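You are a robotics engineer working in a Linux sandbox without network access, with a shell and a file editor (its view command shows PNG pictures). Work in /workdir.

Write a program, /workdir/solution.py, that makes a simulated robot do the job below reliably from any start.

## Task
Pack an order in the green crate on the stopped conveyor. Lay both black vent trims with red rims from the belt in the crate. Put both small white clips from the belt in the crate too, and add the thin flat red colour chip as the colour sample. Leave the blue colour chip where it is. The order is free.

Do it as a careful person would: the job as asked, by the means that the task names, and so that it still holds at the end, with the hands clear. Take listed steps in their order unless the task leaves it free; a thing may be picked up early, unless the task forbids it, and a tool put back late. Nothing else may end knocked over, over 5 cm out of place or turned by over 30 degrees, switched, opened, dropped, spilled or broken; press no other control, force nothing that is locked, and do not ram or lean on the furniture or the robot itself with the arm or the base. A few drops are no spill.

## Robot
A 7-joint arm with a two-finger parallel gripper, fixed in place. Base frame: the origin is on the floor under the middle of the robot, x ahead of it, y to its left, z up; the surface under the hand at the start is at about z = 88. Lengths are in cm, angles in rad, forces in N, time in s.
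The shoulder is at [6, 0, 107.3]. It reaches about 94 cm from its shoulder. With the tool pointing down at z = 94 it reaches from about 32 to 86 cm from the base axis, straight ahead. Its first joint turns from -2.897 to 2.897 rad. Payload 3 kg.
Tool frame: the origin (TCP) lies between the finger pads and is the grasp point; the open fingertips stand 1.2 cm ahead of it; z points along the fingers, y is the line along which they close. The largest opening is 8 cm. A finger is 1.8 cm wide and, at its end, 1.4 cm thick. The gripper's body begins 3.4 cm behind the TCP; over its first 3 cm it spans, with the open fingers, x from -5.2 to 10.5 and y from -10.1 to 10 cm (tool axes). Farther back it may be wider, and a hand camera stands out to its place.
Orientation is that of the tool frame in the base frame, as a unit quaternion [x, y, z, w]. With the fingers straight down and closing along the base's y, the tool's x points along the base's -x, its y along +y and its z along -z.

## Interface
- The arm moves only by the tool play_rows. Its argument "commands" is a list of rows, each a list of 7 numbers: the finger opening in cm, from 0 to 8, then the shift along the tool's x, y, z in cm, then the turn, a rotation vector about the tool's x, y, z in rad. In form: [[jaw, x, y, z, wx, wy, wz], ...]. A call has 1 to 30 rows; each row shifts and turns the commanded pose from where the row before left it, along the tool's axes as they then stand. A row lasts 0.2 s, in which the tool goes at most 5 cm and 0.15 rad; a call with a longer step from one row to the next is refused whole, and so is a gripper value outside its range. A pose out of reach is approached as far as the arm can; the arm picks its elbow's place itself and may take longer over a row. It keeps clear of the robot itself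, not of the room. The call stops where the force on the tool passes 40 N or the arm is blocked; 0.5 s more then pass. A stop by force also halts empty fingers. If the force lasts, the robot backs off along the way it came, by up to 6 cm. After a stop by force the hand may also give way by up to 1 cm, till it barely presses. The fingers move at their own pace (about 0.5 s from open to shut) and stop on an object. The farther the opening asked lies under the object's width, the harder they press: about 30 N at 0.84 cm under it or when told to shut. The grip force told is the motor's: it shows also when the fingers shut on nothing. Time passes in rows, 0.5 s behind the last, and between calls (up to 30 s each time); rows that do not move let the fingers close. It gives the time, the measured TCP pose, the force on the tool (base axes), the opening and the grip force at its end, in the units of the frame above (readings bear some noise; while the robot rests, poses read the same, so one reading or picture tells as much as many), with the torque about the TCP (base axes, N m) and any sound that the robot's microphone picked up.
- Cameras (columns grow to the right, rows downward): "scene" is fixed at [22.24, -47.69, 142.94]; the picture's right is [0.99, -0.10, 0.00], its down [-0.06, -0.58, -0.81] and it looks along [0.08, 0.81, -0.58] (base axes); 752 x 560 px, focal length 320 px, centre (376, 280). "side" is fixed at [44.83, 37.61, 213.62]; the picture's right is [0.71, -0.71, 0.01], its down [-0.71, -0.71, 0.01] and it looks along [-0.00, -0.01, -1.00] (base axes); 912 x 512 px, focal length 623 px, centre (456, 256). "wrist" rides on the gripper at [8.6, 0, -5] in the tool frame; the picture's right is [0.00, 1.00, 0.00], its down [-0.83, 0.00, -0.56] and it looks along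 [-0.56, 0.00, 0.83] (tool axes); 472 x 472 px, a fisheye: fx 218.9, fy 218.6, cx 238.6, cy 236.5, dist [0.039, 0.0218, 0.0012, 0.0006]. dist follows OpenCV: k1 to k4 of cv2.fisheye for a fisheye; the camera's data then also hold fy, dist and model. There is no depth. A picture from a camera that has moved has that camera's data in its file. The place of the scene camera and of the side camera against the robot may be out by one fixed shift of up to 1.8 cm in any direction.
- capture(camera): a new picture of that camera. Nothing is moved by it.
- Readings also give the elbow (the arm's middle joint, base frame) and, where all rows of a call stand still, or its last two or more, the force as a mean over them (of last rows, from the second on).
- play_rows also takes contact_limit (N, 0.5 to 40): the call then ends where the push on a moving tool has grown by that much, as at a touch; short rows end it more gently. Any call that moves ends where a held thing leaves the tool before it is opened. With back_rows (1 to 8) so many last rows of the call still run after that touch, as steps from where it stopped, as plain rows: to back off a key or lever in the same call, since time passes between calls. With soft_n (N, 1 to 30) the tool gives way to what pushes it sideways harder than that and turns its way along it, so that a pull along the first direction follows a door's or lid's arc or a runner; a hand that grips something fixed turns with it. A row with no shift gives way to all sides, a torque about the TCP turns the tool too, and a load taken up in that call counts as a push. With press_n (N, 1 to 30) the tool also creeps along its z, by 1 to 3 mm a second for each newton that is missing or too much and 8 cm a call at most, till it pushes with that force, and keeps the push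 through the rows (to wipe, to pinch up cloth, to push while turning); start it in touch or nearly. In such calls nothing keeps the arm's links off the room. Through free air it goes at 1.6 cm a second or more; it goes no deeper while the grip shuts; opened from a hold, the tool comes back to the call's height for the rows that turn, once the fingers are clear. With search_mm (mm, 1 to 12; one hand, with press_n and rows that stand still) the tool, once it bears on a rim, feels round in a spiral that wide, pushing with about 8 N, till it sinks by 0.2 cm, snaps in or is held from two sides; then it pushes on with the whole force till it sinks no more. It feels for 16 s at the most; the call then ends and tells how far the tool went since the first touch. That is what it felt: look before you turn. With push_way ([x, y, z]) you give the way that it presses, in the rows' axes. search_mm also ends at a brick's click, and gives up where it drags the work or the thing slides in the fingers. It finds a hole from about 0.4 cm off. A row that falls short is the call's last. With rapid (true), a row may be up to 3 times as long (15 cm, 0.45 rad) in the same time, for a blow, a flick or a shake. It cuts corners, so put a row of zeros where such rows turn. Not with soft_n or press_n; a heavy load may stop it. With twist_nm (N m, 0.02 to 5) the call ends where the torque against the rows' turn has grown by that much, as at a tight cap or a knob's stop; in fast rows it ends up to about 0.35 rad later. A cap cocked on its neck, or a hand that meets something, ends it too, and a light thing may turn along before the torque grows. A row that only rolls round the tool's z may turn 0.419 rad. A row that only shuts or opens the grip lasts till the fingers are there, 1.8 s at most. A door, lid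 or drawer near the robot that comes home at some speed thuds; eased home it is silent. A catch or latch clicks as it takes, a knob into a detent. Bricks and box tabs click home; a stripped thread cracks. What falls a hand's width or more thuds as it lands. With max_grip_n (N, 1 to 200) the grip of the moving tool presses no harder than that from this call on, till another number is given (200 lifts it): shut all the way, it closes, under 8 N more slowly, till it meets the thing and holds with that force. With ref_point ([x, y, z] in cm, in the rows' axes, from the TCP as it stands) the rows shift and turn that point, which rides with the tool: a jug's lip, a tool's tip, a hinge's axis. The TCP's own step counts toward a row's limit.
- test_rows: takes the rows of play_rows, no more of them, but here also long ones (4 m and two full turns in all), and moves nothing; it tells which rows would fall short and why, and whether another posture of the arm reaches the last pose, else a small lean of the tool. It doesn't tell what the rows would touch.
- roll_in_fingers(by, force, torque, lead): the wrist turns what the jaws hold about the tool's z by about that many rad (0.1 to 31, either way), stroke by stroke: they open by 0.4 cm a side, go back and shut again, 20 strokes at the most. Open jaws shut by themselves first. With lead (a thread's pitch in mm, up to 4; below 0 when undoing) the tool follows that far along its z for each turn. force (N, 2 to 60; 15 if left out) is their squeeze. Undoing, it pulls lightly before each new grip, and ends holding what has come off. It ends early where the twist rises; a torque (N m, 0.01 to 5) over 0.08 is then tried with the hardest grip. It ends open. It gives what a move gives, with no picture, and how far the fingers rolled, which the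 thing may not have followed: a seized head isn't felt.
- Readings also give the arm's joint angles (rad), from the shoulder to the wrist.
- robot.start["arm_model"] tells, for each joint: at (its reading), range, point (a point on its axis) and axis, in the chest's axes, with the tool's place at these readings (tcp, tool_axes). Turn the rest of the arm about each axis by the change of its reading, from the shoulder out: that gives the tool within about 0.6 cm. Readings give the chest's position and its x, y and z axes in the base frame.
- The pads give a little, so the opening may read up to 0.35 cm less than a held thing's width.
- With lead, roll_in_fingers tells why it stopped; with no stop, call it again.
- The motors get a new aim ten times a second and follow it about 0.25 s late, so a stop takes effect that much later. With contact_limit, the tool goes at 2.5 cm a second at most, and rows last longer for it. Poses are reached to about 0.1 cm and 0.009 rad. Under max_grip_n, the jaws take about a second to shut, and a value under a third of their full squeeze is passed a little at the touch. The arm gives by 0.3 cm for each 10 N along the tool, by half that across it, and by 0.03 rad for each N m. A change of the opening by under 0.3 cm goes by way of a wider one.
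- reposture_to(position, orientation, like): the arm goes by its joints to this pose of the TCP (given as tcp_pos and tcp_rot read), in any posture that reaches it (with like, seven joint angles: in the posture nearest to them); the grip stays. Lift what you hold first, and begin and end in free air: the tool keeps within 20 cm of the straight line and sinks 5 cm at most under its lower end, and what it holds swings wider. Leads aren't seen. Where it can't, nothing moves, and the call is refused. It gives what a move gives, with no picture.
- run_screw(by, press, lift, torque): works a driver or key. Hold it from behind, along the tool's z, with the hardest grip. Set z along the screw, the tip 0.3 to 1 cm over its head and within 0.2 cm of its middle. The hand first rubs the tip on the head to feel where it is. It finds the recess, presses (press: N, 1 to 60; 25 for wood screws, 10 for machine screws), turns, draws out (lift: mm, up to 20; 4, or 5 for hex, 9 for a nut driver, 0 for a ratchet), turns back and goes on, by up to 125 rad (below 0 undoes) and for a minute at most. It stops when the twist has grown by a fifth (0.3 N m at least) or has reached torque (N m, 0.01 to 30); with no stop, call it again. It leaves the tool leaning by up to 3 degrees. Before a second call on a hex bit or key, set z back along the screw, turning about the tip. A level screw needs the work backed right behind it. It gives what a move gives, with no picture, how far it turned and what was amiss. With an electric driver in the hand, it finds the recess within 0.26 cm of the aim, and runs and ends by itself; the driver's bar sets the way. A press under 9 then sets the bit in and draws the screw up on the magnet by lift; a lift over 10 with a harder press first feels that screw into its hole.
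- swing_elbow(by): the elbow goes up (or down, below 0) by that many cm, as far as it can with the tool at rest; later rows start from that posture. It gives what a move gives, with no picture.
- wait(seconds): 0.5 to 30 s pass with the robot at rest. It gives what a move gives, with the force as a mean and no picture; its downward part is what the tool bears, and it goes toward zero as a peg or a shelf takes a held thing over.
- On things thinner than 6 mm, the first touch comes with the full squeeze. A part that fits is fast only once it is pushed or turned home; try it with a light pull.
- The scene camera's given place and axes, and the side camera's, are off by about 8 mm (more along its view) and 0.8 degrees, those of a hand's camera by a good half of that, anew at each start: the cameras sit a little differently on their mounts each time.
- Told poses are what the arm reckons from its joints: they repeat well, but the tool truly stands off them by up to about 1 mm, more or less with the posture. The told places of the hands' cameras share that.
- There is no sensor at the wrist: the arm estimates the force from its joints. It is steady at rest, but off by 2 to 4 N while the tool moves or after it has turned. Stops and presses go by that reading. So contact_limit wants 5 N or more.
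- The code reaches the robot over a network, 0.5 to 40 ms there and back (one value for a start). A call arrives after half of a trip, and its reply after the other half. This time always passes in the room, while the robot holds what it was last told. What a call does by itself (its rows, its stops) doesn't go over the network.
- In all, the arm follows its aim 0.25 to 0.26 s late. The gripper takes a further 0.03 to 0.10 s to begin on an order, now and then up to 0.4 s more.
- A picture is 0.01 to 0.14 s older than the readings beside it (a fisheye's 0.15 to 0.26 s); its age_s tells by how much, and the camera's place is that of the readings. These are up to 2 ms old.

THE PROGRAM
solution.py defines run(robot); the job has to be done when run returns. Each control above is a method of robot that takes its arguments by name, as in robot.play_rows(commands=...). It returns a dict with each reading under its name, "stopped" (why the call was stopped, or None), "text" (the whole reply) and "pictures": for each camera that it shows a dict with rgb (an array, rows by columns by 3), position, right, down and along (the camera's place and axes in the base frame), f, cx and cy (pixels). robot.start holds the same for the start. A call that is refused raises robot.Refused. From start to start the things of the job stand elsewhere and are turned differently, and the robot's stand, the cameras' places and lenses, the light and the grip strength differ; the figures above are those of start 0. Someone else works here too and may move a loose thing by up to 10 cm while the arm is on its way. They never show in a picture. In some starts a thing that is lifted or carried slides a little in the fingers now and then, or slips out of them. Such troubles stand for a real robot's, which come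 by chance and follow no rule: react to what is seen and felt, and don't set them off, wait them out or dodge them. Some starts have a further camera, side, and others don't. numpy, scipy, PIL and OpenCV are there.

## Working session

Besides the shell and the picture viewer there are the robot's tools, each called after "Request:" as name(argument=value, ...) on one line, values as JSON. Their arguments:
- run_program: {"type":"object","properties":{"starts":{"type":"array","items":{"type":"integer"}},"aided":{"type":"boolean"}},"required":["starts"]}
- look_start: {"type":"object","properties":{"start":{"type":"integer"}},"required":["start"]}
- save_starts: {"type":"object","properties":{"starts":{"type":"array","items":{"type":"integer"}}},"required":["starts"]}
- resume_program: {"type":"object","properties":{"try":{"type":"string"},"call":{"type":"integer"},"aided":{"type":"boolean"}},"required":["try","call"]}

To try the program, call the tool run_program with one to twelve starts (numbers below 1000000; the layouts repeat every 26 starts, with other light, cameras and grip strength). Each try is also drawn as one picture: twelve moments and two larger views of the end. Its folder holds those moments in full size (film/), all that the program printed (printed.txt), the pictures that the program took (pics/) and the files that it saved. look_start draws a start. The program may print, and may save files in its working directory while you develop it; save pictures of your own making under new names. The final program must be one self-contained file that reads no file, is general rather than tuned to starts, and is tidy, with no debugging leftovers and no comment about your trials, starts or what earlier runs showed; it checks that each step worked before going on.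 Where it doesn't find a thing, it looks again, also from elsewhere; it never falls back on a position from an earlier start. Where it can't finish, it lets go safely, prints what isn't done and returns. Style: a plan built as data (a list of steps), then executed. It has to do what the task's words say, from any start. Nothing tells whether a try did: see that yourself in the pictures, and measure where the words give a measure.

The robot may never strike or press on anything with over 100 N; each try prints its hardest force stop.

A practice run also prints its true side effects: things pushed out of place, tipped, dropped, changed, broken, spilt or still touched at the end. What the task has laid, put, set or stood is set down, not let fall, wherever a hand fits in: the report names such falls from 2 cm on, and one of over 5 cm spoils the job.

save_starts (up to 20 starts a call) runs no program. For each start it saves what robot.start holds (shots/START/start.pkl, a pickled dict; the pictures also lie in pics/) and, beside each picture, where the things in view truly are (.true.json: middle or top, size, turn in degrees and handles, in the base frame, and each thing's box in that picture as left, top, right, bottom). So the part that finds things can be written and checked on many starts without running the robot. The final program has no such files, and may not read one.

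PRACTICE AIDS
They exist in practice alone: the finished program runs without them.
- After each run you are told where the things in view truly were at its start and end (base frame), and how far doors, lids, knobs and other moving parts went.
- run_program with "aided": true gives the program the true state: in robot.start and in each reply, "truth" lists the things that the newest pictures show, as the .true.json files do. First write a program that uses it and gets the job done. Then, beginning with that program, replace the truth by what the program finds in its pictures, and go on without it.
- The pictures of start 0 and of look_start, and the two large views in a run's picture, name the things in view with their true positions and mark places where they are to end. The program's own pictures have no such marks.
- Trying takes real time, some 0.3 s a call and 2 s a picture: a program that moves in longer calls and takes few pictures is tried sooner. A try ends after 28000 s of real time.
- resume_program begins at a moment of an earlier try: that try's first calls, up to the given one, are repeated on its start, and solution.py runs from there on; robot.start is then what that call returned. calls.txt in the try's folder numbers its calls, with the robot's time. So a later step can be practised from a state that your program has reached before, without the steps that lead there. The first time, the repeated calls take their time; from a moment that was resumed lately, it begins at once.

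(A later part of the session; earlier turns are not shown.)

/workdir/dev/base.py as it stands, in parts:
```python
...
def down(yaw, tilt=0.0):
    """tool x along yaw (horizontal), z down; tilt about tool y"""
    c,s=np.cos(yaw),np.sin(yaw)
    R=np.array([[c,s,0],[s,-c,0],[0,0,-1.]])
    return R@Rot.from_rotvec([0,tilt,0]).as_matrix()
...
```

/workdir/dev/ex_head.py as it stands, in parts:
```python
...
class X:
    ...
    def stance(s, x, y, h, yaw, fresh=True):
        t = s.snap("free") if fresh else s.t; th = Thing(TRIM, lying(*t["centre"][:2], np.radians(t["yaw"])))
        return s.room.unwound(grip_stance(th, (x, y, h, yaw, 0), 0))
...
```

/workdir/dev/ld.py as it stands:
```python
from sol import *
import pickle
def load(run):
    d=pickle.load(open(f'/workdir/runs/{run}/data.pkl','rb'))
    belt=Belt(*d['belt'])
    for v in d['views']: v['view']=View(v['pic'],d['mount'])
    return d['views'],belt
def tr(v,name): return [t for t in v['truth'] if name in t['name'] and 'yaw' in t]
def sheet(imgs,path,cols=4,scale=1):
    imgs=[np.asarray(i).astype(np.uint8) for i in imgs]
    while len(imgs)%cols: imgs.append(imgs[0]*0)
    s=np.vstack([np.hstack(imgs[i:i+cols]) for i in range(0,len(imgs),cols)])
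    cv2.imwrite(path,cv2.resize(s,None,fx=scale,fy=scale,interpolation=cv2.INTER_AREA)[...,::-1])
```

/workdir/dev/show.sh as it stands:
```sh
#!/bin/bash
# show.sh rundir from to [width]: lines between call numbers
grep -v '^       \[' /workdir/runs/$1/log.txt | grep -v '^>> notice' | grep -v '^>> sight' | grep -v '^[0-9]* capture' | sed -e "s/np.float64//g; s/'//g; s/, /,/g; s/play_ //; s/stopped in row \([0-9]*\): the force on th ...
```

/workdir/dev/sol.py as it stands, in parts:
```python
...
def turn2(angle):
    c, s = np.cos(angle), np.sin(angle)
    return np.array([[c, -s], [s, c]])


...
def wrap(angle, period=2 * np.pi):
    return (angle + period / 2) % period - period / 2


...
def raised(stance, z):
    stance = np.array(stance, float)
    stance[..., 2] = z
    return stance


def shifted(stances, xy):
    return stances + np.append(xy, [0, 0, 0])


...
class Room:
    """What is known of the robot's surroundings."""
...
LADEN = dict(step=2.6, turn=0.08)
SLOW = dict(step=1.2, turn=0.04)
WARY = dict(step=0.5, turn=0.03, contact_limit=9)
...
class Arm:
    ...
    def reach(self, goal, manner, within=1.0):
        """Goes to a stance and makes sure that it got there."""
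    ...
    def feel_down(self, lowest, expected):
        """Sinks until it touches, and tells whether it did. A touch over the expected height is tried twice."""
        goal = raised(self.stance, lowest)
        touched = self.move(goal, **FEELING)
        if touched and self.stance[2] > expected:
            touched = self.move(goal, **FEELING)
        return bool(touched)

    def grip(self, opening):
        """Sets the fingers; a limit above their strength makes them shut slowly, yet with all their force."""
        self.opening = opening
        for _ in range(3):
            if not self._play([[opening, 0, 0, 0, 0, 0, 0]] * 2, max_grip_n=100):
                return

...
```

Request:
run_program(starts=[166,168,173,174,178,159,175,158,165,163,181,167], aided=true)

```text
start 166: the program ran to its end; ended at 295 s after 128 calls; force stops 0; side effects: none; picture: runs/018_start166/film.png
truly, at the start (base frame, cm): white trim clip middle [33.9, 20.0, 89.1], turned 92.0 degrees; green crate middle [77.5, 2.3, 94.0], turned 127.0 degrees; white trim clip middle [21.1, 35.6, 89.1], turned -3.0 degrees; red colour chip middle [55.2, 46.1, 88.1], turned -133.0 degrees; red-rimmed vent trim middle [34.0, 57.2, 89.0], turned 122.0 degrees; good crate top [77.5, 2.3, 88.4], turned 127.0 degrees; red-rimmed vent trim middle [42.6, 34.2, 89.0], turned 136.0 degrees
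truly, at the end (base frame, cm): white trim clip middle [71.8, 13.0, 89.5], turned 38.0 degrees; green crate middle [76.9, 2.4, 94.0], turned 126.0 degrees; white trim clip middle [68.6, 11.1, 89.5], turned -59.0 degrees; red colour chip middle [77.8, 0.9, 92.2], turned -137.0 degrees; red-rimmed vent trim middle [79.1, -0.2, 91.4], turned 35.0 degrees; good crate top [76.9, 2.4, 88.4], turned 126.0 degrees; red-rimmed vent trim middle [79.5, -0.2, 89.4], turned -145.0 degrees
The order is packed.
real 427 cpu 40

start 168: the program ran to its end; ended at 325 s after 144 calls; force stops 0; side effects: none; picture: runs/018_start168/film.png
truly, at the start (base frame, cm): white trim clip middle [34.2, 49.0, 89.1], turned 144.0 degrees; green crate middle [76.6, 6.7, 94.0], turned 131.0 degrees; white trim clip middle [-0.2, 75.6, 89.1], turned -72.0 degrees; red colour chip middle [41.5, 61.2, 88.1], turned 91.0 degrees; red-rimmed vent trim middle [21.6, 64.4, 89.0], turned -48.0 degrees; good crate top [76.6, 6.7, 88.4], turned 131.0 degrees; red-rimmed vent trim middle [42.1, 41.4, 89.0], turned -45.0 degrees
truly, at the end (base frame, cm): white trim clip middle [70.3, 16.7, 89.5], turned 94.0 degrees; green crate middle [76.1, 6.4, 94.0], turned 130.0 degrees; white trim clip middle [66.6, 14.3, 89.5], turned -123.0 degrees; red colour chip middle [77.7, 4.9, 92.2], turned 46.0 degrees; red-rimmed vent trim middle [78.6, 4.1, 91.4], turned -142.0 degrees; good crate top [76.1, 6.4, 88.4], turned 130.0 degrees; red-rimmed vent trim middle [78.2, 3.5, 89.4], turned 41.0 degrees
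truly, parts that move: conveyor speed dial turns from 0 (shut) to 270 (open) degrees: 135 at the start, 135 to 135 on the way, 135 at the end; conveyor ramp dial turns from 0 (shut) to 270 (open) degrees: 100 at the start, 100 to 100 on the way, 100 at the end
lay both vent trims in the crate: the arm was stopped (stopped in row 5: the force on the tool changed by as much as was asked)
The order is packed.
real 459 cpu 42

start 173: the program ran to its end; ended at 373 s after 165 calls; force stops 1, the hardest at 40 N; side effects: chip red was dropped, not set down; red colour chip was let fall 13 cm into its place; picture: runs/018_start173/film.png
truly, at the start (base frame, cm): white trim clip middle [58.5, 6.7, 89.1], turned -131.0 degrees; green crate middle [64.1, -49.7, 94.0], turned -101.0 degrees; white trim clip middle [67.1, 50.6, 89.1], turned -124.0 degrees; red colour chip middle [70.8, 11.1, 88.1], turned 2.0 degrees; red-rimmed vent trim middle [60.9, 25.6, 89.0], turned -93.0 degrees; good crate top [64.1, -49.7, 88.4], turned -101.0 degrees; red-rimmed vent trim middle [59.5, -10.9, 89.0], turned -117.0 degrees
truly, at the end (base frame, cm): white trim clip middle [72.5, -45.3, 89.5], turned 37.0 degrees; green crate middle [63.9, -49.8, 94.0], turned -101.0 degrees; white trim clip middle [68.2, -38.6, 89.5], turned -127.0 degrees; red colour chip middle [63.7, -50.2, 92.2], turned 6.0 degrees; red-rimmed vent trim middle [63.3, -53.3, 91.4], turned 168.0 degrees; good crate top [63.9, -49.8, 88.4], turned -101.0 degrees; red-rimmed vent trim middle [63.3, -53.5, 89.4], turned 167.0 degrees
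truly, parts that move: conveyor speed dial turns from 0 (shut) to 270 (open) degrees: 135 at the start, 135 to 135 on the way, 135 at the end; conveyor ramp dial turns from 0 (shut) to 270 (open) degrees: 100 at the start, 100 to 100 on the way, 100 at the end; conveyor run switch turns from -20 (shut) to 20 (open) degrees: 20 at the start, 20 to 20 on the way, 20 at the end; conveyor power switch turns from -12 (shut) to 12 (open) degrees: -12 at the start, -12 to -12 on the way, -12 at the end
draw the crate clear of the rods: the arm was stopped (stopped in row 11: the held thing left the tool)
add the red chip: the red chip has slipped
The order is packed.
real 526 cpu 48

start 174: the program ran to its end; ended at 323 s after 142 calls; force stops 0; side effects: none; picture: runs/018_start174/film.png
truly, at the start (base frame, cm): white trim clip middle [18.7, 39.2, 89.1], turned -46.0 degrees; green crate middle [72.8, 2.8, 94.0], turned -16.0 degrees; white trim clip middle [9.5, 48.2, 89.1], turned -108.0 degrees; red colour chip middle [23.5, 47.2, 88.1], turned 80.0 degrees; red-rimmed vent trim middle [25.4, 67.0, 89.0], turned -135.0 degrees; good crate top [72.8, 2.8, 88.4], turned -16.0 degrees; red-rimmed vent trim middle [41.3, 33.7, 89.0], turned -48.0 degrees
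truly, at the end (base frame, cm): white trim clip middle [70.3, 10.9, 89.5], turned -153.0 degrees; green crate middle [72.9, 2.6, 94.0], turned -16.0 degrees; white trim clip middle [63.5, 7.1, 89.5], turned -132.0 degrees; red colour chip middle [76.2, 2.8, 92.3], turned 67.0 degrees; red-rimmed vent trim middle [77.1, 1.5, 91.4], turned -107.0 degrees; good crate top [72.9, 2.6, 88.4], turned -16.0 degrees; red-rimmed vent trim middle [76.9, 1.3, 89.4], turned -107.0 degrees
truly, parts that move: conveyor speed dial turns from 0 (shut) to 270 (open) degrees: 135 at the start, 135 to 135 on the way, 135 at the end; conveyor ramp dial turns from 0 (shut) to 270 (open) degrees: 100 at the start, 100 to 100 on the way, 100 at the end; conveyor power switch turns from -12 (shut) to 12 (open) degrees: -12 at the start, -12 to -12 on the way, -12 at the end
The order is packed.
real 460 cpu 43

start 178: the program ran to its end; ended at 306 s after 134 calls; force stops 1, the hardest at 40 N; side effects: none; picture: runs/018_start178/film.png
truly, at the start (base frame, cm): white trim clip middle [29.8, 41.9, 89.1], turned -105.0 degrees; green crate middle [81.5, 6.7, 94.0], turned 156.0 degrees; white trim clip middle [9.4, 71.9, 89.1], turned -177.0 degrees; red colour chip middle [38.0, 53.0, 88.1], turned -40.0 degrees; red-rimmed vent trim middle [27.6, 66.1, 89.0], turned 124.0 degrees; good crate top [81.5, 6.7, 88.4], turned 156.0 degrees; red-rimmed vent trim middle [46.5, 38.4, 89.0], turned 151.0 degrees
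truly, at the end (base frame, cm): white trim clip middle [70.2, 10.7, 89.5], turned -129.0 degrees; green crate middle [81.1, 7.1, 94.0], turned 155.0 degrees; white trim clip middle [70.7, 14.4, 89.5], turned 159.0 degrees; red colour chip middle [83.2, 6.8, 92.2], turned -122.0 degrees; red-rimmed vent trim middle [84.0, 5.8, 91.4], turned 64.0 degrees; good crate top [81.1, 7.1, 88.4], turned 155.0 degrees; red-rimmed vent trim middle [84.5, 5.9, 89.4], turned -115.0 degrees
The order is packed.
real 447 cpu 41

start 159: the program ran to its end; ended at 282 s after 113 calls; force stops 0; side effects: none; picture: runs/018_start159/film.png
truly, at the start (base frame, cm): white trim clip middle [60.2, 25.3, 89.1], turned -148.0 degrees; green crate middle [68.2, -14.3, 94.0], turned 180.0 degrees; white trim clip middle [53.0, 57.6, 89.1], turned -90.0 degrees; red colour chip middle [80.6, 43.8, 88.1], turned -36.0 degrees; red-rimmed vent trim middle [59.4, 42.9, 89.0], turned 104.0 degrees; good crate top [68.2, -14.3, 88.4], turned 180.0 degrees; red-rimmed vent trim middle [64.0, 12.4, 89.0], turned -90.0 degrees
truly, at the end (base frame, cm): white trim clip middle [79.5, -16.2, 89.5], turned 32.0 degrees; green crate middle [68.2, -14.3, 94.0], turned 180.0 degrees; white trim clip middle [80.3, -12.0, 89.5], turned 90.0 degrees; red colour chip middle [64.5, -15.9, 92.3], turned 85.0 degrees; red-rimmed vent trim middle [64.6, -14.9, 91.4], turned -91.0 degrees; good crate top [68.2, -14.3, 88.4], turned 180.0 degrees; red-rimmed vent trim middle [64.5, -14.4, 89.4], turned 89.0 degrees
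truly, parts that move: conveyor ramp dial turns from 0 (shut) to 270 (open) degrees: 100 at the start, 100 to 100 on the way, 100 at the end; conveyor speed dial turns from 0 (shut) to 270 (open) degrees: 135 at the start, 135 to 135 on the way, 135 at the end; conveyor power switch turns from -12 (shut) to 12 (open) degrees: -12 at the start, -12 to -12 on the way, -12 at the end
add the red chip: the red chip has slipped
The order is packed.
real 405 cpu 34

start 175: the program ran to its end; ended at 328 s after 147 calls; force stops 0; side effects: none; picture: runs/018_start175/film.png
truly, at the start (base frame, cm): white trim clip middle [33.8, 33.2, 89.1], turned 89.0 degrees; green crate middle [74.7, 1.8, 94.0], turned -3.0 degrees; white trim clip middle [6.6, 50.8, 89.1], turned -137.0 degrees; red colour chip middle [38.1, 38.8, 88.1], turned 154.0 degrees; red-rimmed vent trim middle [29.5, 56.4, 89.0], turned -18.0 degrees; good crate top [74.7, 1.8, 88.4], turned -3.0 degrees; red-rimmed vent trim middle [48.0, 28.4, 89.0], turned -45.0 degrees
truly, at the end (base frame, cm): white trim clip middle [63.3, 3.6, 89.5], turned 81.0 degrees; green crate middle [74.7, 1.8, 94.0], turned -3.0 degrees; white trim clip middle [68.4, 9.2, 89.5], turned 126.0 degrees; red colour chip middle [74.6, 2.9, 92.4], turned -102.0 degrees; red-rimmed vent trim middle [79.0, 3.3, 91.4], turned -95.0 degrees; good crate top [74.7, 1.8, 88.4], turned -3.0 degrees; red-rimmed vent trim middle [79.0, 3.1, 89.4], turned -95.0 degrees
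truly, parts that move: conveyor speed dial turns from 0 (shut) to 270 (open) degrees: 135 at the start, 135 to 135 on the way, 135 at the end
add the red chip: the arm was stopped (stopped in row 10: the held thing left the tool)
add the red chip: the arm was stopped (stopped in row 16: the held thing left the tool)
The order is packed.
real 435 cpu 44

start 158: the program ran to its end; ended at 287 s after 124 calls; force stops 1, the hardest at 40 N; side effects: none; picture: runs/018_start158/film.png
truly, at the start (base frame, cm): white trim clip middle [38.7, -7.5, 89.1], turned -114.0 degrees; green crate middle [50.5, -50.3, 94.0], turned 97.0 degrees; white trim clip middle [43.1, 20.0, 89.1], turned -129.0 degrees; red colour chip middle [48.8, 2.0, 88.1], turned 74.0 degrees; red-rimmed vent trim middle [62.3, 19.9, 89.0], turned -79.0 degrees; good crate top [50.5, -50.3, 88.4], turned 97.0 degrees; red-rimmed vent trim middle [57.9, -13.7, 89.0], turned 98.0 degrees
truly, at the end (base frame, cm): white trim clip middle [57.0, -42.9, 89.5], turned 2.0 degrees; green crate middle [50.5, -50.3, 94.0], turned 97.0 degrees; white trim clip middle [47.7, -39.6, 89.5], turned 153.0 degrees; red colour chip middle [52.0, -49.5, 92.4], turned -2.0 degrees; red-rimmed vent trim middle [50.9, -54.1, 91.4], turned -175.0 degrees; good crate top [50.5, -50.3, 88.4], turned 97.0 degrees; red-rimmed vent trim middle [51.1, -54.1, 89.4], turned -174.0 degrees
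truly, parts that move: conveyor ramp dial turns from 0 (shut) to 270 (open) degrees: 100 at the start, 100 to 100 on the way, 100 at the end; conveyor speed dial turns from 0 (shut) to 270 (open) degrees: 135 at the start, 135 to 135 on the way, 135 at the end; conveyor power switch turns from -12 (shut) to 12 (open) degrees: -12 at the start, -12 to -12 on the way, -12 at the end
put both clips in the crate: the fingers missed the white clip
The order is packed.
real 391 cpu 34

start 165: the program ran to its end; ended at 15 s after 11 calls; force stops 0; side effects: none; picture: runs/018_start165/film.png
truly, at the start (base frame, cm): white trim clip middle [31.9, 40.0, 89.1], turned 161.0 degrees; green crate middle [77.1, 1.8, 94.0], turned 87.0 degrees; white trim clip middle [7.2, 62.9, 89.1], turned 103.0 degrees; red colour chip middle [44.8, 54.5, 88.1], turned -132.0 degrees; red-rimmed vent trim middle [22.5, 53.1, 89.0], turned 137.0 degrees; good crate top [77.1, 1.8, 88.4], turned 87.0 degrees; red-rimmed vent trim middle [49.5, 34.3, 89.0], turned 133.0 degrees
truly, at the end (base frame, cm): white trim clip middle [31.9, 40.0, 89.1], turned 161.0 degrees; green crate middle [77.1, 1.8, 94.0], turned 87.0 degrees; white trim clip middle [7.2, 62.9, 89.1], turned 103.0 degrees; red colour chip middle [44.8, 54.5, 88.1], turned -132.0 degrees; red-rimmed vent trim middle [22.5, 53.1, 89.0], turned 137.0 degrees; good crate top [77.1, 1.8, 88.4], turned 87.0 degrees; red-rimmed vent trim middle [49.5, 34.3, 89.0], turned 133.0 degrees
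olution.py", line 1484, in g
    if name in ("notice_crate",): _log("   crate", R.crate[:2, 3], "%.1f" % np.degrees(yaw_of(R.crate)))
                                                   ~~~~~~~^^^^^^^
TypeError: 'NoneType' object is not subscriptable

real 34 cpu 5

start 163: the program ran to its end; ended at 270 s after 111 calls; force stops 0; side effects: none; picture: runs/018_start163/film.png
truly, at the start (base frame, cm): white trim clip middle [31.0, 41.0, 89.1], turned 138.0 degrees; green crate middle [77.5, 7.2, 94.0], turned 69.0 degrees; white trim clip middle [24.7, 73.7, 89.1], turned -30.0 degrees; red colour chip middle [38.3, 48.6, 88.1], turned 129.0 degrees; red-rimmed vent trim middle [27.8, 58.3, 89.0], turned -48.0 degrees; good crate top [77.5, 7.2, 88.4], turned 69.0 degrees; red-rimmed vent trim middle [48.2, 35.2, 89.0], turned -45.0 degrees
truly, at the end (base frame, cm): white trim clip middle [79.9, 18.7, 89.5], turned 28.0 degrees; green crate middle [77.5, 7.2, 94.0], turned 69.0 degrees; white trim clip middle [83.5, 16.1, 89.5], turned -140.0 degrees; red colour chip middle [75.7, 4.0, 92.1], turned 69.0 degrees; red-rimmed vent trim middle [75.9, 4.0, 91.4], turned 159.0 degrees; good crate top [77.5, 7.2, 88.4], turned 69.0 degrees; red-rimmed vent trim middle [76.4, 3.7, 89.4], turned 159.0 degrees
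The order is packed.
real 399 cpu 33

start 181: the program ran to its end; ended at 380 s after 168 calls; force stops 0; side effects: trim was dropped, not set down; red-rimmed vent trim was let fall 8 cm into its place; picture: runs/018_start181/film.png
truly, at the start (base frame, cm): white trim clip middle [57.9, 23.6, 89.1], turned -2.0 degrees; green crate middle [62.9, -38.4, 94.0], turned 78.0 degrees; white trim clip middle [48.0, 55.7, 89.1], turned -90.0 degrees; red colour chip middle [68.7, 25.8, 88.1], turned -135.0 degrees; red-rimmed vent trim middle [60.9, 41.3, 89.0], turned -93.0 degrees; good crate top [62.9, -38.4, 88.4], turned 78.0 degrees; red-rimmed vent trim middle [59.0, 10.5, 89.0], turned -90.0 degrees
truly, at the end (base frame, cm): white trim clip middle [72.1, -32.4, 89.5], turned 166.0 degrees; green crate middle [62.9, -38.4, 94.0], turned 78.0 degrees; white trim clip middle [59.7, -38.5, 92.4], turned -142.0 degrees; red colour chip middle [64.4, -39.3, 92.3], turned -6.0 degrees; red-rimmed vent trim middle [64.2, -39.7, 91.4], turned 164.0 degrees; good crate top [62.9, -38.4, 88.4], turned 78.0 degrees; red-rimmed vent trim middle [62.1, -42.7, 89.4], turned 167.0 degrees
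truly, parts that move: conveyor speed dial turns from 0 (shut) to 270 (open) degrees: 135 at the start, 135 to 135 on the way, 135 at the end; conveyor ramp dial turns from 0 (shut) to 270 (open) degrees: 100 at the start, 100 to 100 on the way, 100 at the end; conveyor power switch turns from -12 (shut) to 12 (open) degrees: -12 at the start, -12 to -12 on the way, -12 at the end
lay both vent trims in the crate: the arm was stopped (stopped in row 16: the held thing left the tool)
lay both vent trims in the crate: the vent trim has slipped
lay both vent trims in the crate: the arm was stopped (stopped in row 17: the held thing left the tool)
lay both vent trims in the crate: the vent trim has slipped
put both clips in the crate: the arm was stopped (stopped in row 9: the held thing left the tool)
The order is packed.
real 509 cpu 47

start 167: the program ran to its end; ended at 292 s after 132 calls; force stops 0; side effects: none; picture: runs/018_start167/film.png
truly, at the start (base frame, cm): white trim clip middle [28.1, 50.9, 89.1], turned -13.0 degrees; green crate middle [71.4, 23.4, 94.0], turned -123.0 degrees; white trim clip middle [5.4, 67.5, 89.1], turned -59.0 degrees; red colour chip middle [34.8, 57.4, 88.1], turned 114.0 degrees; red-rimmed vent trim middle [28.1, 77.8, 89.0], turned 127.0 degrees; good crate top [71.4, 23.4, 88.4], turned -123.0 degrees; red-rimmed vent trim middle [53.9, 49.8, 89.0], turned 143.0 degrees
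truly, at the end (base frame, cm): white trim clip middle [76.1, 32.9, 89.5], turned -143.0 degrees; green crate middle [71.4, 23.4, 94.0], turned -123.0 degrees; white trim clip middle [80.2, 22.6, 89.5], turned 87.0 degrees; red colour chip middle [69.0, 20.0, 92.2], turned 140.0 degrees; red-rimmed vent trim middle [69.0, 20.3, 91.4], turned -30.0 degrees; good crate top [71.4, 23.4, 88.4], turned -123.0 degrees; red-rimmed vent trim middle [69.2, 20.1, 89.4], turned -30.0 degrees
truly, parts that move: conveyor speed dial turns from 0 (shut) to 270 (open) degrees: 135 at the start, 135 to 135 on the way, 135 at the end; conveyor ramp dial turns from 0 (shut) to 270 (open) degrees: 100 at the start, 100 to 100 on the way, 100 at the end
The order is packed.
real 419 cpu 41
```

```bash
cd /workdir/dev
cat > t_slip.py <<'E'
import re,glob,sys
for d in sorted(sum([glob.glob('/workdir/runs/%s_*'%p) for p in sys.argv[1:]],[])):
    L=open(d+'/log.txt').read().split('\n'); cur=None; res=[]
    for l in L:
        m=re.match(r'>> take cpu\d+ (\w+ \w+)',l)
        if m: kind=m.group(1).split()[1]
        m=re.match(r'(\d+) play_ (\d+) (\S*) t(\d+) \[([^\]]*)\] F \[([^\]]*)\] gap (\S+) (\S+)',l)
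        if not m: continue
        n,t,z,gap,f=int(m.group(1)),int(m.group(4)),float(m.group(5).split(',')[2]),float(m.group(7)),float(m.group(8))
        if cur is None and f>10 and gap>0.3: cur=[(n,t,z,gap,f)]
        elif cur is not None:
            if gap<0.2 or f<5:
                res.append('%s F%.0f g%s %s'%(kind,cur[0][4],'/'.join(dict.fromkeys('%.2f'%c[3] for c in cur)),('SLIP call%d dt%d z%.0f'%(n,t-cur[0][1],z)) if gap<0.2 else 'ok%d'%(t-cur[0][1]))); cur=None
            else: cur.append((n,t,z,gap,f))
    if any('SLIP' in r for r in res): print(d[-12:]); print('   '+'\n   '.join(res))
    else: print(d[-12:],'no slip; F',{r.split()[1] for r in res},'|'.join(r.split()[2] for r in res if r[:4]=='trim'))
E
python3 t_slip.py 015 017 018
```

```text
015_start112
   trim F27 g1.28 ok26
   trim F27 g1.28/1.31 ok25
   trim F27 g1.28 ok24
   clip F27 g0.93/0.96 ok26
   clip F27 g0.96 ok25
   chip F27 g5.38 SLIP call132 dt4 z106
   chip F27 g5.38 ok19
/015_start79
   trim F23 g1.29/1.33 ok19
   trim F23 g1.29 SLIP call59 dt2 z96
   trim F23 g1.29 SLIP call76 dt8 z106
   trim F23 g1.29 ok18
   clip F23 g0.98/0.94 ok24
   clip F23 g0.94 SLIP call125 dt7 z106
   clip F23 g0.98 ok24
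   chip F23 g5.39 ok20
017_start136 no slip; F {'F42'} g1.27|g1.27|g1.27
017_start138
   trim F24 g1.29 SLIP call38 dt20 z97
   trim F24 g1.29 ok19
   trim F24 g1.29/1.35/1.32 ok23
   chip F24 g5.40 SLIP call117 dt3 z105
   chip F24 g5.40 SLIP call129 dt2 z98
   chip F24 g5.40 ok20
   clip F24 g0.96 ok23
   clip F24 g0.99/0.96 ok26
018_start158 no slip; F {'F27'} g1.30/1.27|g1.30
018_start159
   trim F33 g1.30 ok25
   trim F33 g1.30 ok25
   chip F33 g5.38 SLIP call73 dt22 z93
   clip F32 g0.94/0.96 ok27
   clip F33 g0.94 ok26
018_start163 no slip; F {'F29', 'F30'} g1.29|g1.29
018_start165 no slip; F set() 
018_start166 no slip; F {'F22'} g1.29|g1.29
018_start167 no slip; F {'F21'} g1.28/1.30|g1.28/1.30
018_start168 no slip; F {'F40', 'F41'} g1.27|g1.27
018_start173
   trim F39 g1.29 SLIP call32 dt2 z99
   trim F40 g1.29 ok19
   trim F40 g1.29 ok20
   trim F40 g1.29 ok19
   chip F39 g5.38 SLIP call110 dt11 z106
   clip F40 g0.95 ok27
   clip F40 g0.95 ok24
018_start174 no slip; F {'F24'} g1.30|g1.30
018_start175
   trim F42 g1.27 ok19
   trim F42 g1.27/1.30 ok21
   chip F42 g5.38 SLIP call74 dt2 z98
   chip F42 g5.38 SLIP call88 dt9 z106
   chip F42 g5.38 ok20
   clip F42 g0.91/0.94 ok21
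   clip F42 g0.96/0.94 ok25
018_start178 no slip; F {'F35', 'F36'} g1.30|g1.30
018_start181
   trim F20 g1.29 SLIP call31 dt3 z105
   trim F20 g1.29 SLIP call44 dt4 z106
   trim F20 g1.29/1.32 ok22
   trim F20 g1.29/1.32 SLIP call81 dt8 z106
   trim F20 g1.29 SLIP call97 dt9 z106
   chip F20 g5.40 ok23
   clip F20 g0.96 ok26
   clip F20 g0.96 SLIP call149 dt7 z106
   clip F20 g0.96/0.99 ok24
```

```bash
cd /workdir/dev; cat > t_land.py <<'E'
from ld import *
import re,glob,sys,os
np.set_printoptions(precision=1,suppress=True,linewidth=200)
for d in sorted(sum([glob.glob('/workdir/runs/%s_*'%p) for p in sys.argv[1:]],[])):
    L=open(d+'/log.txt').read().split('\n'); held=False; V=None
    for l in L:
        m=re.match(r'>> take cpu\d+ (\w+ \w+)',l)
        if m: kind=m.group(1).split()[1]
        m=re.match(r'(\d+) play_ (\d+) (\S*) t(\d+) \[([^\]]*)\] F \[([^\]]*)\] gap (\S+) (\S+)',l)
        if not m: continue
        n,p,gap,f=int(m.group(1)),np.array(eval(m.group(5))),float(m.group(7)),float(m.group(8))
        if held and gap<0.2:
            V=V or load(os.path.basename(d))[0]
            nm={'trim':'vent','chip':'red col','clip':'clip'}[kind]
            aft=[v for v in V if v['n']>n and v['truth']][0]; c=[v for v in V if v['truth'] and v['n']<=aft['n'] and tr(v,'green crate')][-1]; c=tr(c,'green crate')[0]
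            R=turn2(np.radians(c['yaw'])); loc=lambda q:(np.array(q[:2])-c['centre'][:2])@R
            T=sorted([t for t in tr(aft,nm) if 'centre' in t],key=lambda t:np.linalg.norm(np.subtract(t['centre'],p)))[:1]
            print(d[-3:],kind,n,'from',loc(prev),'stop',loc(p),p[2],'->',[(loc(t['centre']),t['centre'][2],round(t['yaw']-c['yaw']),t['tilt']) for t in T], l[l.find('sound'):][:60] if 'sound' in l else '')
        held=f>10 and gap>0.3; prev=p
E
python3 t_land.py 015 017 018; grep -h "left the tool" ../runs/018_start181/log.txt | head -1 | cut -c130-700
```

```text
112 chip 132 from [15.2 44. ] stop [15.2 44. ] 105.88 -> [(array([15.2, 44.1]), 88.1, -197, 0)] 
t79 trim 59 from [-56.  -52.9] stop [-56.1 -52.9] 96.35 -> [(array([-48.5, -60.1]), 89.0, 220, 0)] 
t79 trim 76 from [-56.1 -52.7] stop [-31.4 -27.1] 106.25 -> [(array([-28.1, -28.5]), 89.0, 244, 0)] 
t79 clip 125 from [-51.7 -76.1] stop [-42.7 -58.9] 106.08 -> [(array([-45.1, -65.4]), 89.2, 23, 0)] 
138 trim 38 from [11.2 44.7] stop [11.2 44.7] 97.12 -> [(array([ 0.6, 45.3]), 89.0, 80, 0)] 
138 chip 117 from [16.1 43.8] stop [16.1 43.9] 105.33 -> [(array([16.2, 44. ]), 88.1, -198, 0)] 
138 chip 129 from [16.3 44. ] stop [16.3 43.9] 97.82 -> [(array([16.2, 43.9]), 88.1, -198, 0)] 
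159 chip 73 from [1.2 0.6] stop [1.2 0.6] 93.44 -> [(array([3.6, 1.6]), 92.3, -95, 14)] 
173 trim 32 from [-38.9 -22.3] stop [-38.8 -22.3] 99.16 -> [(array([-37.1, -12.4]), 89.0, -16, 0)] 
173 chip 110 from [-47.5  -5.2] stop [ 1.6 -0.6] 106.02 -> [(array([ 0.5, -0.2]), 92.2, 107, 0)] 
175 chip 74 from [-38.6  35.1] stop [-38.6  35. ] 98.38 -> [(array([-38.6,  35.2]), 88.1, 157, 0)] 
175 chip 88 from [-38.6  35. ] stop [-19.6  18.9] 105.9 -> [(array([-19.7,  19.2]), 88.1, -144, 0)] 
181 trim 31 from [43.5 23.9] stop [43.5 24. ] 105.0 -> [(array([45.8, 17.7]), 89.0, -167, 0)] 
181 trim 44 from [42.2 27.7] stop [42.1 27.6] 106.07 -> [(array([43.3, 24. ]), 89.0, -165, 0)] 
181 trim 81 from [74.5 28.7] stop [41.4 15.2] 105.98 -> [(array([40.2, 13.3]), 89.0, -212, 0)] 
181 trim 97 from [44.5 22.8] stop [6.6 1. ] 106.17 -> [(array([-0.9, -1. ]), 91.4, 86, 0)] 
181 clip 149 from [89.  34.1] stop [73.4 28.7] 106.08 -> [(array([78.9, 34.6]), 89.1, -194, 0)] 
 the held thing left the tool; the commanded pose is now the measured one | time: 69.2 tcp_pos: [48.42, 9.11, 105.0] tcp_rot: [0.727, -0.686, 0.002, -0.001] wrist_force: [-0.5, -0.3, -1.3] wrist_torque: [0.05, -0.33, -0.38] finger_gap: 0.0 grasp_force: 15.0 joint angles: [-0.253, -0.353, 0.445, 2.47, 0.175, 0.998, -1.557] elbow: [3.1, 4.41, 139.48] joints allow a turn about the tool's z of: [4.189, -2.269] chest position: [-0.01, 0.01, 107.3] chest axes: [[1.0, 0.0, 0.000 
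```

```bash
cd /workdir/dev; cat > x_relay.py <<'E'

def run(robot):
    np.set_printoptions(precision=2,suppress=True)
    arm=Arm(robot)
    def truth(name):
        return [t for t in robot.capture(camera="wrist")["truth"] if name in t["name"] and "centre" in t]
    room=Room(arm.shoulder)
    arm.grip(7.4)
    t=truth("red colour")[0]; print(t["centre"],t["yaw"],t["tilt"])
    yaw=np.radians(t["yaw"])+np.pi/2
    yaw=arm.stance[3]+wrap(yaw-arm.stance[3],np.pi)
    s=np.array([*t["centre"][:2],106,yaw,0])
    arm.reach(s,SLOW); arm.reach(raised(s,94.6),WARY,0.2); print(arm.feel_down(92,93.6),arm.stance)
    arm.grip(0); print(arm.gap)
    arm.reach(raised(arm.stance,arm.stance[2]+2),WARY,0.3); print(arm.gap,truth("red colour"))
    print(arm.feel_down(92,93.8),arm.stance); arm.grip(6.4); arm.reach(raised(arm.stance,106),SLOW); print(truth("red colour"))
E
cat sol.py x_relay.py > ../solution.py; grep -n "" ../runs/018_start173/calls.txt | sed -n '112,118p' | cut -c1-150; grep -c probe ../runs/018_start173/log.txt
```

```text
112:112 252.5 s play_rows
113:113 253.8 s play_rows
114:114 256.7 s play_rows
115:115 256.8 s capture
116:116 258.7 s play_rows
117:117 258.7 s capture
118:118 260.4 s play_rows
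4
```

Request:
resume_program(try="018_start173", call=110, aided=true)

```text
start 173: the program ran to its end; ended at 267 s after 12 calls; force stops 1, the hardest at 40 N; side effects: good crate was pushed out of place; chip red was dropped, not set down; red colour chip was let fall 13 cm into its place; picture: runs/019_start173/film.png
truly, at the start (base frame, cm): white trim clip middle [58.5, 6.7, 89.1], turned -131.0 degrees; green crate middle [64.1, -49.7, 94.0], turned -101.0 degrees; white trim clip middle [67.1, 50.6, 89.1], turned -124.0 degrees; red colour chip middle [70.8, 11.1, 88.1], turned 2.0 degrees; red-rimmed vent trim middle [60.9, 25.6, 89.0], turned -93.0 degrees; good crate top [64.1, -49.7, 88.4], turned -101.0 degrees; red-rimmed vent trim middle [59.5, -10.9, 89.0], turned -117.0 degrees
truly, at the end (base frame, cm): white trim clip middle [58.5, 6.7, 89.1], turned -131.0 degrees; green crate middle [66.8, -36.7, 94.0], turned -101.0 degrees; white trim clip middle [67.1, 50.6, 89.1], turned -124.0 degrees; red colour chip middle [64.6, -37.4, 92.2], turned 7.0 degrees; red-rimmed vent trim middle [66.5, -40.3, 91.4], turned 167.0 degrees; good crate top [66.8, -36.7, 88.4], turned -101.0 degrees; red-rimmed vent trim middle [66.2, -40.5, 89.4], turned 168.0 degrees
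truly, parts that move: conveyor speed dial turns from 0 (shut) to 270 (open) degrees: 135 at the start, 135 to 135 on the way, 135 at the end; conveyor ramp dial turns from 0 (shut) to 270 (open) degrees: 100 at the start, 100 to 100 on the way, 100 at the end; conveyor run switch turns from -20 (shut) to 20 (open) degrees: 20 at the start, 20 to 20 on the way, 20 at the end; conveyor power switch turns from -12 (shut) to 12 (open) degrees: -12 at the start, -12 to -12 on the way, -12 at the end
[66.5, -37.2, 92.2] 6.0 0
True [ 66.5  -37.21  93.58   1.67  -0.  ]
0.0
0.0 [{'name': 'red colour chip', 'centre': [66.5, -37.2, 92.2], 'size': [5.5, 8.5, 0.3], 'yaw': 6.0, 'tilt': 0, 'foot_top_z': [92.0, 92.3]}]
True [ 66.51 -37.19  93.49   1.67  -0.  ]
[{'name': 'red colour chip', 'centre': [64.6, -37.4, 92.2], 'size': [5.5, 8.5, 0.3], 'yaw': 7.0, 'tilt': 0, 'foot_top_z': [92.0, 92.3]}]
```

```bash
cd /workdir/dev; sed -i 's/arm.grip(7.4)/arm.grip(6.2)/' x_relay.py; cat sol.py x_relay.py > ../solution.py
```

```text
(no output)
```

Request:
resume_program(try="018_start173", call=110, aided=true)

```text
start 173: the program ran to its end; ended at 267 s after 12 calls; force stops 0; side effects: good crate was pushed out of place; chip red was dropped, not set down; red colour chip was let fall 10 cm into its place; picture: runs/020_start173/film.png
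truly, at the start (base frame, cm): white trim clip middle [58.5, 6.7, 89.1], turned -131.0 degrees; green crate middle [64.1, -49.7, 94.0], turned -101.0 degrees; white trim clip middle [67.1, 50.6, 89.1], turned -124.0 degrees; red colour chip middle [70.8, 11.1, 88.1], turned 2.0 degrees; red-rimmed vent trim middle [60.9, 25.6, 89.0], turned -93.0 degrees; good crate top [64.1, -49.7, 88.4], turned -101.0 degrees; red-rimmed vent trim middle [59.5, -10.9, 89.0], turned -117.0 degrees
truly, at the end (base frame, cm): white trim clip middle [58.5, 6.7, 89.1], turned -131.0 degrees; green crate middle [66.8, -36.7, 94.0], turned -101.0 degrees; white trim clip middle [67.1, 50.6, 89.1], turned -124.0 degrees; red colour chip middle [65.6, -39.1, 92.2], turned -13.0 degrees; red-rimmed vent trim middle [66.4, -40.4, 91.4], turned 168.0 degrees; good crate top [66.8, -36.7, 88.4], turned -101.0 degrees; red-rimmed vent trim middle [66.1, -40.5, 89.4], turned 168.0 degrees
[65.6, -39.2, 92.2] -13.0 0
True [ 65.66 -39.16  93.28   1.34  -0.  ]
5.38
5.38 [{'name': 'red colour chip', 'centre': [65.7, -39.1, 94.1], 'size': [5.5, 8.5, 0.3], 'yaw': -13.0, 'tilt': 0, 'foot_top_z': [94.0, 94.3]}]
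True [ 65.63 -39.17  93.3    1.34   0.  ]
[{'name': 'red colour chip', 'centre': [65.6, -39.1, 92.2], 'size': [5.5, 8.5, 0.3], 'yaw': -13.0, 'tilt': 0, 'foot_top_z': [92.0, 92.3]}]
```

```bash
cd /workdir/dev; cat > x_relay.py <<'E'

def run(robot):
    np.set_printoptions(precision=2,suppress=True)
    arm=Arm(robot)
    def truth(name):
        return [t for t in robot.capture(camera="wrist")["truth"] if name in t["name"] and "centre" in t]
    arm.grip(6.2)
    t=truth("red colour")[0]; print(t["centre"],t["yaw"],t["tilt"])
    yaw=np.radians(t["yaw"])+np.pi/2
    yaw=arm.stance[3]+wrap(yaw-arm.stance[3],np.pi)
    s=np.array([*t["centre"][:2],106,yaw,0])
    arm.reach(s,SLOW); arm.reach(raised(s,94.6),WARY,0.2); print(arm.feel_down(92,93.6),arm.stance)
    arm.grip(0); print(arm.gap)
    arm.reach(s,SLOW); print(arm.gap,truth("red colour")[0]["centre"])
    arm.reach(raised(s,95),WARY,0.3)
    print(arm.feel_down(92,93.8),arm.stance,arm.gap); arm.grip(6.4); arm.reach(s,SLOW); print(truth("red colour")[0]["centre"])
E
cat sol.py x_relay.py > ../solution.py
```

```text
(no output)
```

Request:
resume_program(try="018_start173", call=110, aided=true)

```text
start 173: the program ran to its end; ended at 273 s after 13 calls; force stops 0; side effects: good crate was pushed out of place; chip red was dropped, not set down; red colour chip was let fall 10 cm into its place; picture: runs/021_start173/film.png
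truly, at the start (base frame, cm): white trim clip middle [58.5, 6.7, 89.1], turned -131.0 degrees; green crate middle [64.1, -49.7, 94.0], turned -101.0 degrees; white trim clip middle [67.1, 50.6, 89.1], turned -124.0 degrees; red colour chip middle [70.8, 11.1, 88.1], turned 2.0 degrees; red-rimmed vent trim middle [60.9, 25.6, 89.0], turned -93.0 degrees; good crate top [64.1, -49.7, 88.4], turned -101.0 degrees; red-rimmed vent trim middle [59.5, -10.9, 89.0], turned -117.0 degrees
truly, at the end (base frame, cm): white trim clip middle [58.5, 6.7, 89.1], turned -131.0 degrees; green crate middle [66.8, -36.7, 94.0], turned -101.0 degrees; white trim clip middle [67.1, 50.6, 89.1], turned -124.0 degrees; red colour chip middle [65.6, -39.2, 92.2], turned -13.0 degrees; red-rimmed vent trim middle [66.6, -40.5, 91.4], turned 168.0 degrees; good crate top [66.8, -36.7, 88.4], turned -101.0 degrees; red-rimmed vent trim middle [66.1, -40.5, 89.4], turned 168.0 degrees
[65.6, -39.2, 92.2] -13.0 0
True [ 65.68 -39.16  93.28   1.35  -0.  ]
5.38
5.38 [65.5, -39.3, 104.8]
True [ 65.59 -39.21  93.27   1.34   0.  ] 5.38
[65.6, -39.2, 92.2]
```

```bash
cd /workdir/dev; cat > x_relay.py <<'E'

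def run(robot):
    np.set_printoptions(precision=2,suppress=True)
    arm=Arm(robot)
    def truth(name):
        return [t for t in robot.capture(camera="wrist")["truth"] if name in t["name"] and "centre" in t]
    arm.grip(6.2)
    t=truth("red colour")[0]; print(t["centre"],t["yaw"],t["tilt"])
    yaw=np.radians(t["yaw"])+np.pi/2
    yaw=arm.stance[3]+wrap(yaw-arm.stance[3],np.pi)
    s=np.array([*t["centre"][:2],106,yaw,0])
    arm.reach(s,SLOW); arm.reach(raised(s,94.6),WARY,0.2); print(arm.feel_down(92,93.6),arm.stance)
    arm.grip(0); print(arm.gap)
    arm.reach(raised(s,96),SLOW); s=shifted(s,[1.5,6.5]); arm.reach(raised(s,96),WARY)
    print(arm.feel_down(92,93.8),arm.stance,arm.gap); arm.grip(6.4); arm.reach(s,SLOW); print(truth("red colour")[0]["centre"])
E
cat sol.py x_relay.py > ../solution.py
```

```text
(no output)
```

Request:
resume_program(try="018_start173", call=110, aided=true)

```text
start 173: the program ran to its end; ended at 271 s after 13 calls; force stops 0; side effects: good crate was pushed out of place; picture: runs/022_start173/film.png
truly, at the start (base frame, cm): white trim clip middle [58.5, 6.7, 89.1], turned -131.0 degrees; green crate middle [64.1, -49.7, 94.0], turned -101.0 degrees; white trim clip middle [67.1, 50.6, 89.1], turned -124.0 degrees; red colour chip middle [70.8, 11.1, 88.1], turned 2.0 degrees; red-rimmed vent trim middle [60.9, 25.6, 89.0], turned -93.0 degrees; good crate top [64.1, -49.7, 88.4], turned -101.0 degrees; red-rimmed vent trim middle [59.5, -10.9, 89.0], turned -117.0 degrees
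truly, at the end (base frame, cm): white trim clip middle [58.5, 6.7, 89.1], turned -131.0 degrees; green crate middle [66.8, -36.7, 94.0], turned -101.0 degrees; white trim clip middle [67.1, 50.6, 89.1], turned -124.0 degrees; red colour chip middle [67.2, -32.7, 92.4], turned -14.0 degrees; red-rimmed vent trim middle [66.6, -40.5, 91.4], turned 168.0 degrees; good crate top [66.8, -36.7, 88.4], turned -101.0 degrees; red-rimmed vent trim middle [66.1, -40.5, 89.4], turned 168.0 degrees
[65.6, -39.2, 92.2] -13.0 0
True [ 65.68 -39.16  93.28   1.35  -0.  ]
5.38
True [ 67.16 -32.68  93.62   1.34  -0.  ] 5.38
[67.2, -32.7, 92.4]
```

```bash
cd /workdir/dev
cat > x_relay.py <<'E'

def run(robot):
    np.set_printoptions(precision=2,suppress=True)
    arm=Arm(robot)
    def truth(name):
        return [t for t in robot.capture(camera="wrist")["truth"] if name in t["name"] and "centre" in t]
    arm.grip(6.2)
    t=truth("red colour")[0]; print(t["centre"],t["yaw"],t["tilt"])
    yaw=np.radians(t["yaw"])+np.pi/2
    yaw=arm.stance[3]+wrap(yaw-arm.stance[3],np.pi)
    s=np.array([*t["centre"][:2],106,yaw,0])
    arm.reach(s,SLOW); arm.reach(raised(s,94.6),WARY,0.2); print(arm.feel_down(92,93.6),arm.stance)
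    arm.grip(0); print(arm.gap)
    arm.reach(s,SLOW); b=np.array([62,-8,106,yaw,0]); arm.reach(b,LADEN); arm.reach(raised(b,91),WARY)
    print(arm.feel_down(88.8,89.6),arm.stance,arm.gap); arm.grip(6.6); arm.reach(b,SLOW); print(truth("red colour")[0]["centre"])
    arm.reach(raised(b,90),WARY); arm.feel_down(88.8,89.4); arm.grip(0); arm.reach(b,SLOW); arm.reach(s,LADEN); arm.reach(raised(s,95),WARY)
    print(arm.feel_down(92,93.8),arm.stance,arm.gap); arm.grip(6.4); arm.reach(s,SLOW); print(truth("red colour")[0]["centre"])
E
cat sol.py x_relay.py > ../solution.py
```

```text
(no output)
```

Request:
resume_program(try="018_start173", call=110, aided=true)

```text
start 173: the program crashed; ended at 298 s after 21 calls; force stops 0; side effects: good crate was pushed out of place; chip red was dropped, not set down; red colour chip was let fall 16 cm into its place; picture: runs/023_start173/film.png
truly, at the start (base frame, cm): white trim clip middle [58.5, 6.7, 89.1], turned -131.0 degrees; green crate middle [64.1, -49.7, 94.0], turned -101.0 degrees; white trim clip middle [67.1, 50.6, 89.1], turned -124.0 degrees; red colour chip middle [70.8, 11.1, 88.1], turned 2.0 degrees; red-rimmed vent trim middle [60.9, 25.6, 89.0], turned -93.0 degrees; good crate top [64.1, -49.7, 88.4], turned -101.0 degrees; red-rimmed vent trim middle [59.5, -10.9, 89.0], turned -117.0 degrees
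truly, at the end (base frame, cm): white trim clip middle [58.5, 6.7, 89.1], turned -131.0 degrees; green crate middle [66.8, -36.7, 94.0], turned -101.0 degrees; white trim clip middle [67.1, 50.6, 89.1], turned -124.0 degrees; red colour chip middle [63.0, -22.5, 88.5], turned 45.0 degrees; red-rimmed vent trim middle [66.2, -40.3, 91.4], turned 168.0 degrees; good crate top [66.8, -36.7, 88.4], turned -101.0 degrees; red-rimmed vent trim middle [66.1, -40.5, 89.4], turned 168.0 degrees
[65.0, -35.1, 92.1] -24.0 12
True [ 65.04 -35.19  93.27   1.15   0.  ]
5.38
True [61.94 -7.98 89.75  1.15 -0.  ] 5.38
[62.0, -7.9, 88.1]
Traceback (most recent call last):
  File "solution.py", line 1463, in run
    arm.reach(raised(b,90),WARY); arm.feel_down(88.8,89.4); arm.grip(0); arm.reach(b,SLOW); arm.reach(s,LADEN); arm.reach(raised(s,95),WARY)
                                                                                            ~~~~~~~~~^^^^^^^^^
  File "solution.py", line 1010, in reach
    raise Trouble(f"the arm was stopped ({stop.split(';')[0]})")
<run_path>.Trouble: the arm was stopped (stopped in row 9: the held thing left the tool)
```

Request:
resume_program(try="018_start173", call=110, aided=true)

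```text
start 173: the program ran to its end; ended at 311 s after 25 calls; force stops 0; side effects: good crate was pushed out of place; chip red was dropped, not set down; red colour chip was let fall 10 cm into its place; picture: runs/024_start173/film.png
truly, at the start (base frame, cm): white trim clip middle [58.5, 6.7, 89.1], turned -131.0 degrees; green crate middle [64.1, -49.7, 94.0], turned -101.0 degrees; white trim clip middle [67.1, 50.6, 89.1], turned -124.0 degrees; red colour chip middle [70.8, 11.1, 88.1], turned 2.0 degrees; red-rimmed vent trim middle [60.9, 25.6, 89.0], turned -93.0 degrees; good crate top [64.1, -49.7, 88.4], turned -101.0 degrees; red-rimmed vent trim middle [59.5, -10.9, 89.0], turned -117.0 degrees
truly, at the end (base frame, cm): white trim clip middle [58.5, 6.7, 89.1], turned -131.0 degrees; green crate middle [66.8, -36.7, 94.0], turned -101.0 degrees; white trim clip middle [67.1, 50.6, 89.1], turned -124.0 degrees; red colour chip middle [64.7, -39.1, 92.2], turned -18.0 degrees; red-rimmed vent trim middle [66.6, -40.5, 91.4], turned 168.0 degrees; good crate top [66.8, -36.7, 88.4], turned -101.0 degrees; red-rimmed vent trim middle [66.1, -40.5, 89.4], turned 168.0 degrees
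[65.6, -39.2, 92.2] -13.0 0
True [ 65.68 -39.16  93.28   1.35  -0.  ]
5.38
True [62.14 -8.08 89.44  1.35 -0.  ] 0.0
[61.9, -8.0, 88.1]
True [ 65.64 -39.28  93.62   1.34  -0.  ] 0.0
[64.7, -39.1, 92.2]
```

```bash
cd /workdir/dev; ./show.sh 018_start163 60 72 110; cat > x_relay.py <<'E'

def run(robot):
    np.set_printoptions(precision=2,suppress=True)
    arm=Arm(robot)
    def truth(name):
        return [t for t in robot.capture(camera="wrist")["truth"] if name in t["name"] and "centre" in t]
    arm.grip(6.2); robot.wait(seconds=1)
    t=truth("red colour")[0]; print(t["centre"],t["yaw"],t["tilt"])
    yaw=np.radians(t["yaw"])+np.pi/2
    yaw=arm.stance[3]+wrap(yaw-arm.stance[3],np.pi)
    s=np.array([*t["centre"][:2],106,yaw,0])
    arm.reach(s,SLOW); arm.reach(raised(s,94.6),WARY,0.2); print(arm.feel_down(92,93.6),arm.stance)
    arm.grip(0); print(arm.gap)
    arm.reach(s,SLOW); b=np.array([50,33,106,yaw,0]); arm.reach(b,LADEN); arm.reach(raised(b,91),WARY)
    print(arm.feel_down(88.8,89.6),arm.stance,arm.gap); arm.grip(6.6); arm.reach(b,SLOW); print(truth("red colour")[0]["centre"])
    arm.reach(raised(b,90),WARY); arm.feel_down(88.8,89.4); arm.grip(0); arm.reach(b,SLOW); arm.reach(s,LADEN); arm.reach(raised(s,95),WARY)
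    print(arm.feel_down(92,93.8),arm.stance,arm.gap); arm.grip(6.4); arm.reach(s,SLOW); print(truth("red colour")[0]["centre"])
E
cat sol.py x_relay.py > ../solution.py
```

```text
60 2  t140 [73.74,7.12,124.96] F [-1.4,-1.1,-2.2] gap 7.37 0.0   
61 15  t144 [38.21,49.0,106.17] F [-1.6,0.7,-4.9] gap 7.37 0.0   
   things [(red c,38.24,48.67,129.1),(blue ,15.99,74.51,135.3),(white,30.78,40.94,0.0),(white,24.46,73.86,0.0)
63 1  t146 [38.29,48.63,106.0] F [-3.1,-0.7,-5.2] gap 7.37 0.0   
64 8  t148 [38.11,48.67,92.17] F [-2.8,-1.0,-2.8] gap 7.37 0.0   
65 5 9 t149 [38.33,48.64,89.81] F [0.9,0.6,-0.3] gap 7.37 0.1   
66 8 5.5 t151 [38.32,48.69,89.26] F [-1.7,-1.9,0.4] gap 7.37 0.1 TOUCH7
67 2  t152 [38.32,48.69,89.26] F [-0.8,-0.6,-1.2] gap 5.4 29.8   
68 16  t156 [38.16,48.63,106.0] F [-1.2,0.6,-1.4] gap 5.4 29.5   
>> lay m1.61 [75.75  4.11 93.65  2.78  0.  ]
69 25  t164 [75.76,4.02,105.83] F [1.9,0.2,3.4] gap 5.4 29.1   
>> set_down 1.6
70 22 9 t169 [75.68,4.1,95.29] F [1.7,-1.1,1.1] gap 5.4 29.0   
71 24 5.5 t173 [75.73,4.09,93.25] F [-1.8,2.1,0.9] gap 5.4 29.1 TOUCH18
72 2  t174 [75.73,4.09,93.26] F [-1.8,1.1,0.0] gap 6.38 0.1   
>> look_at_crate cpu28
```

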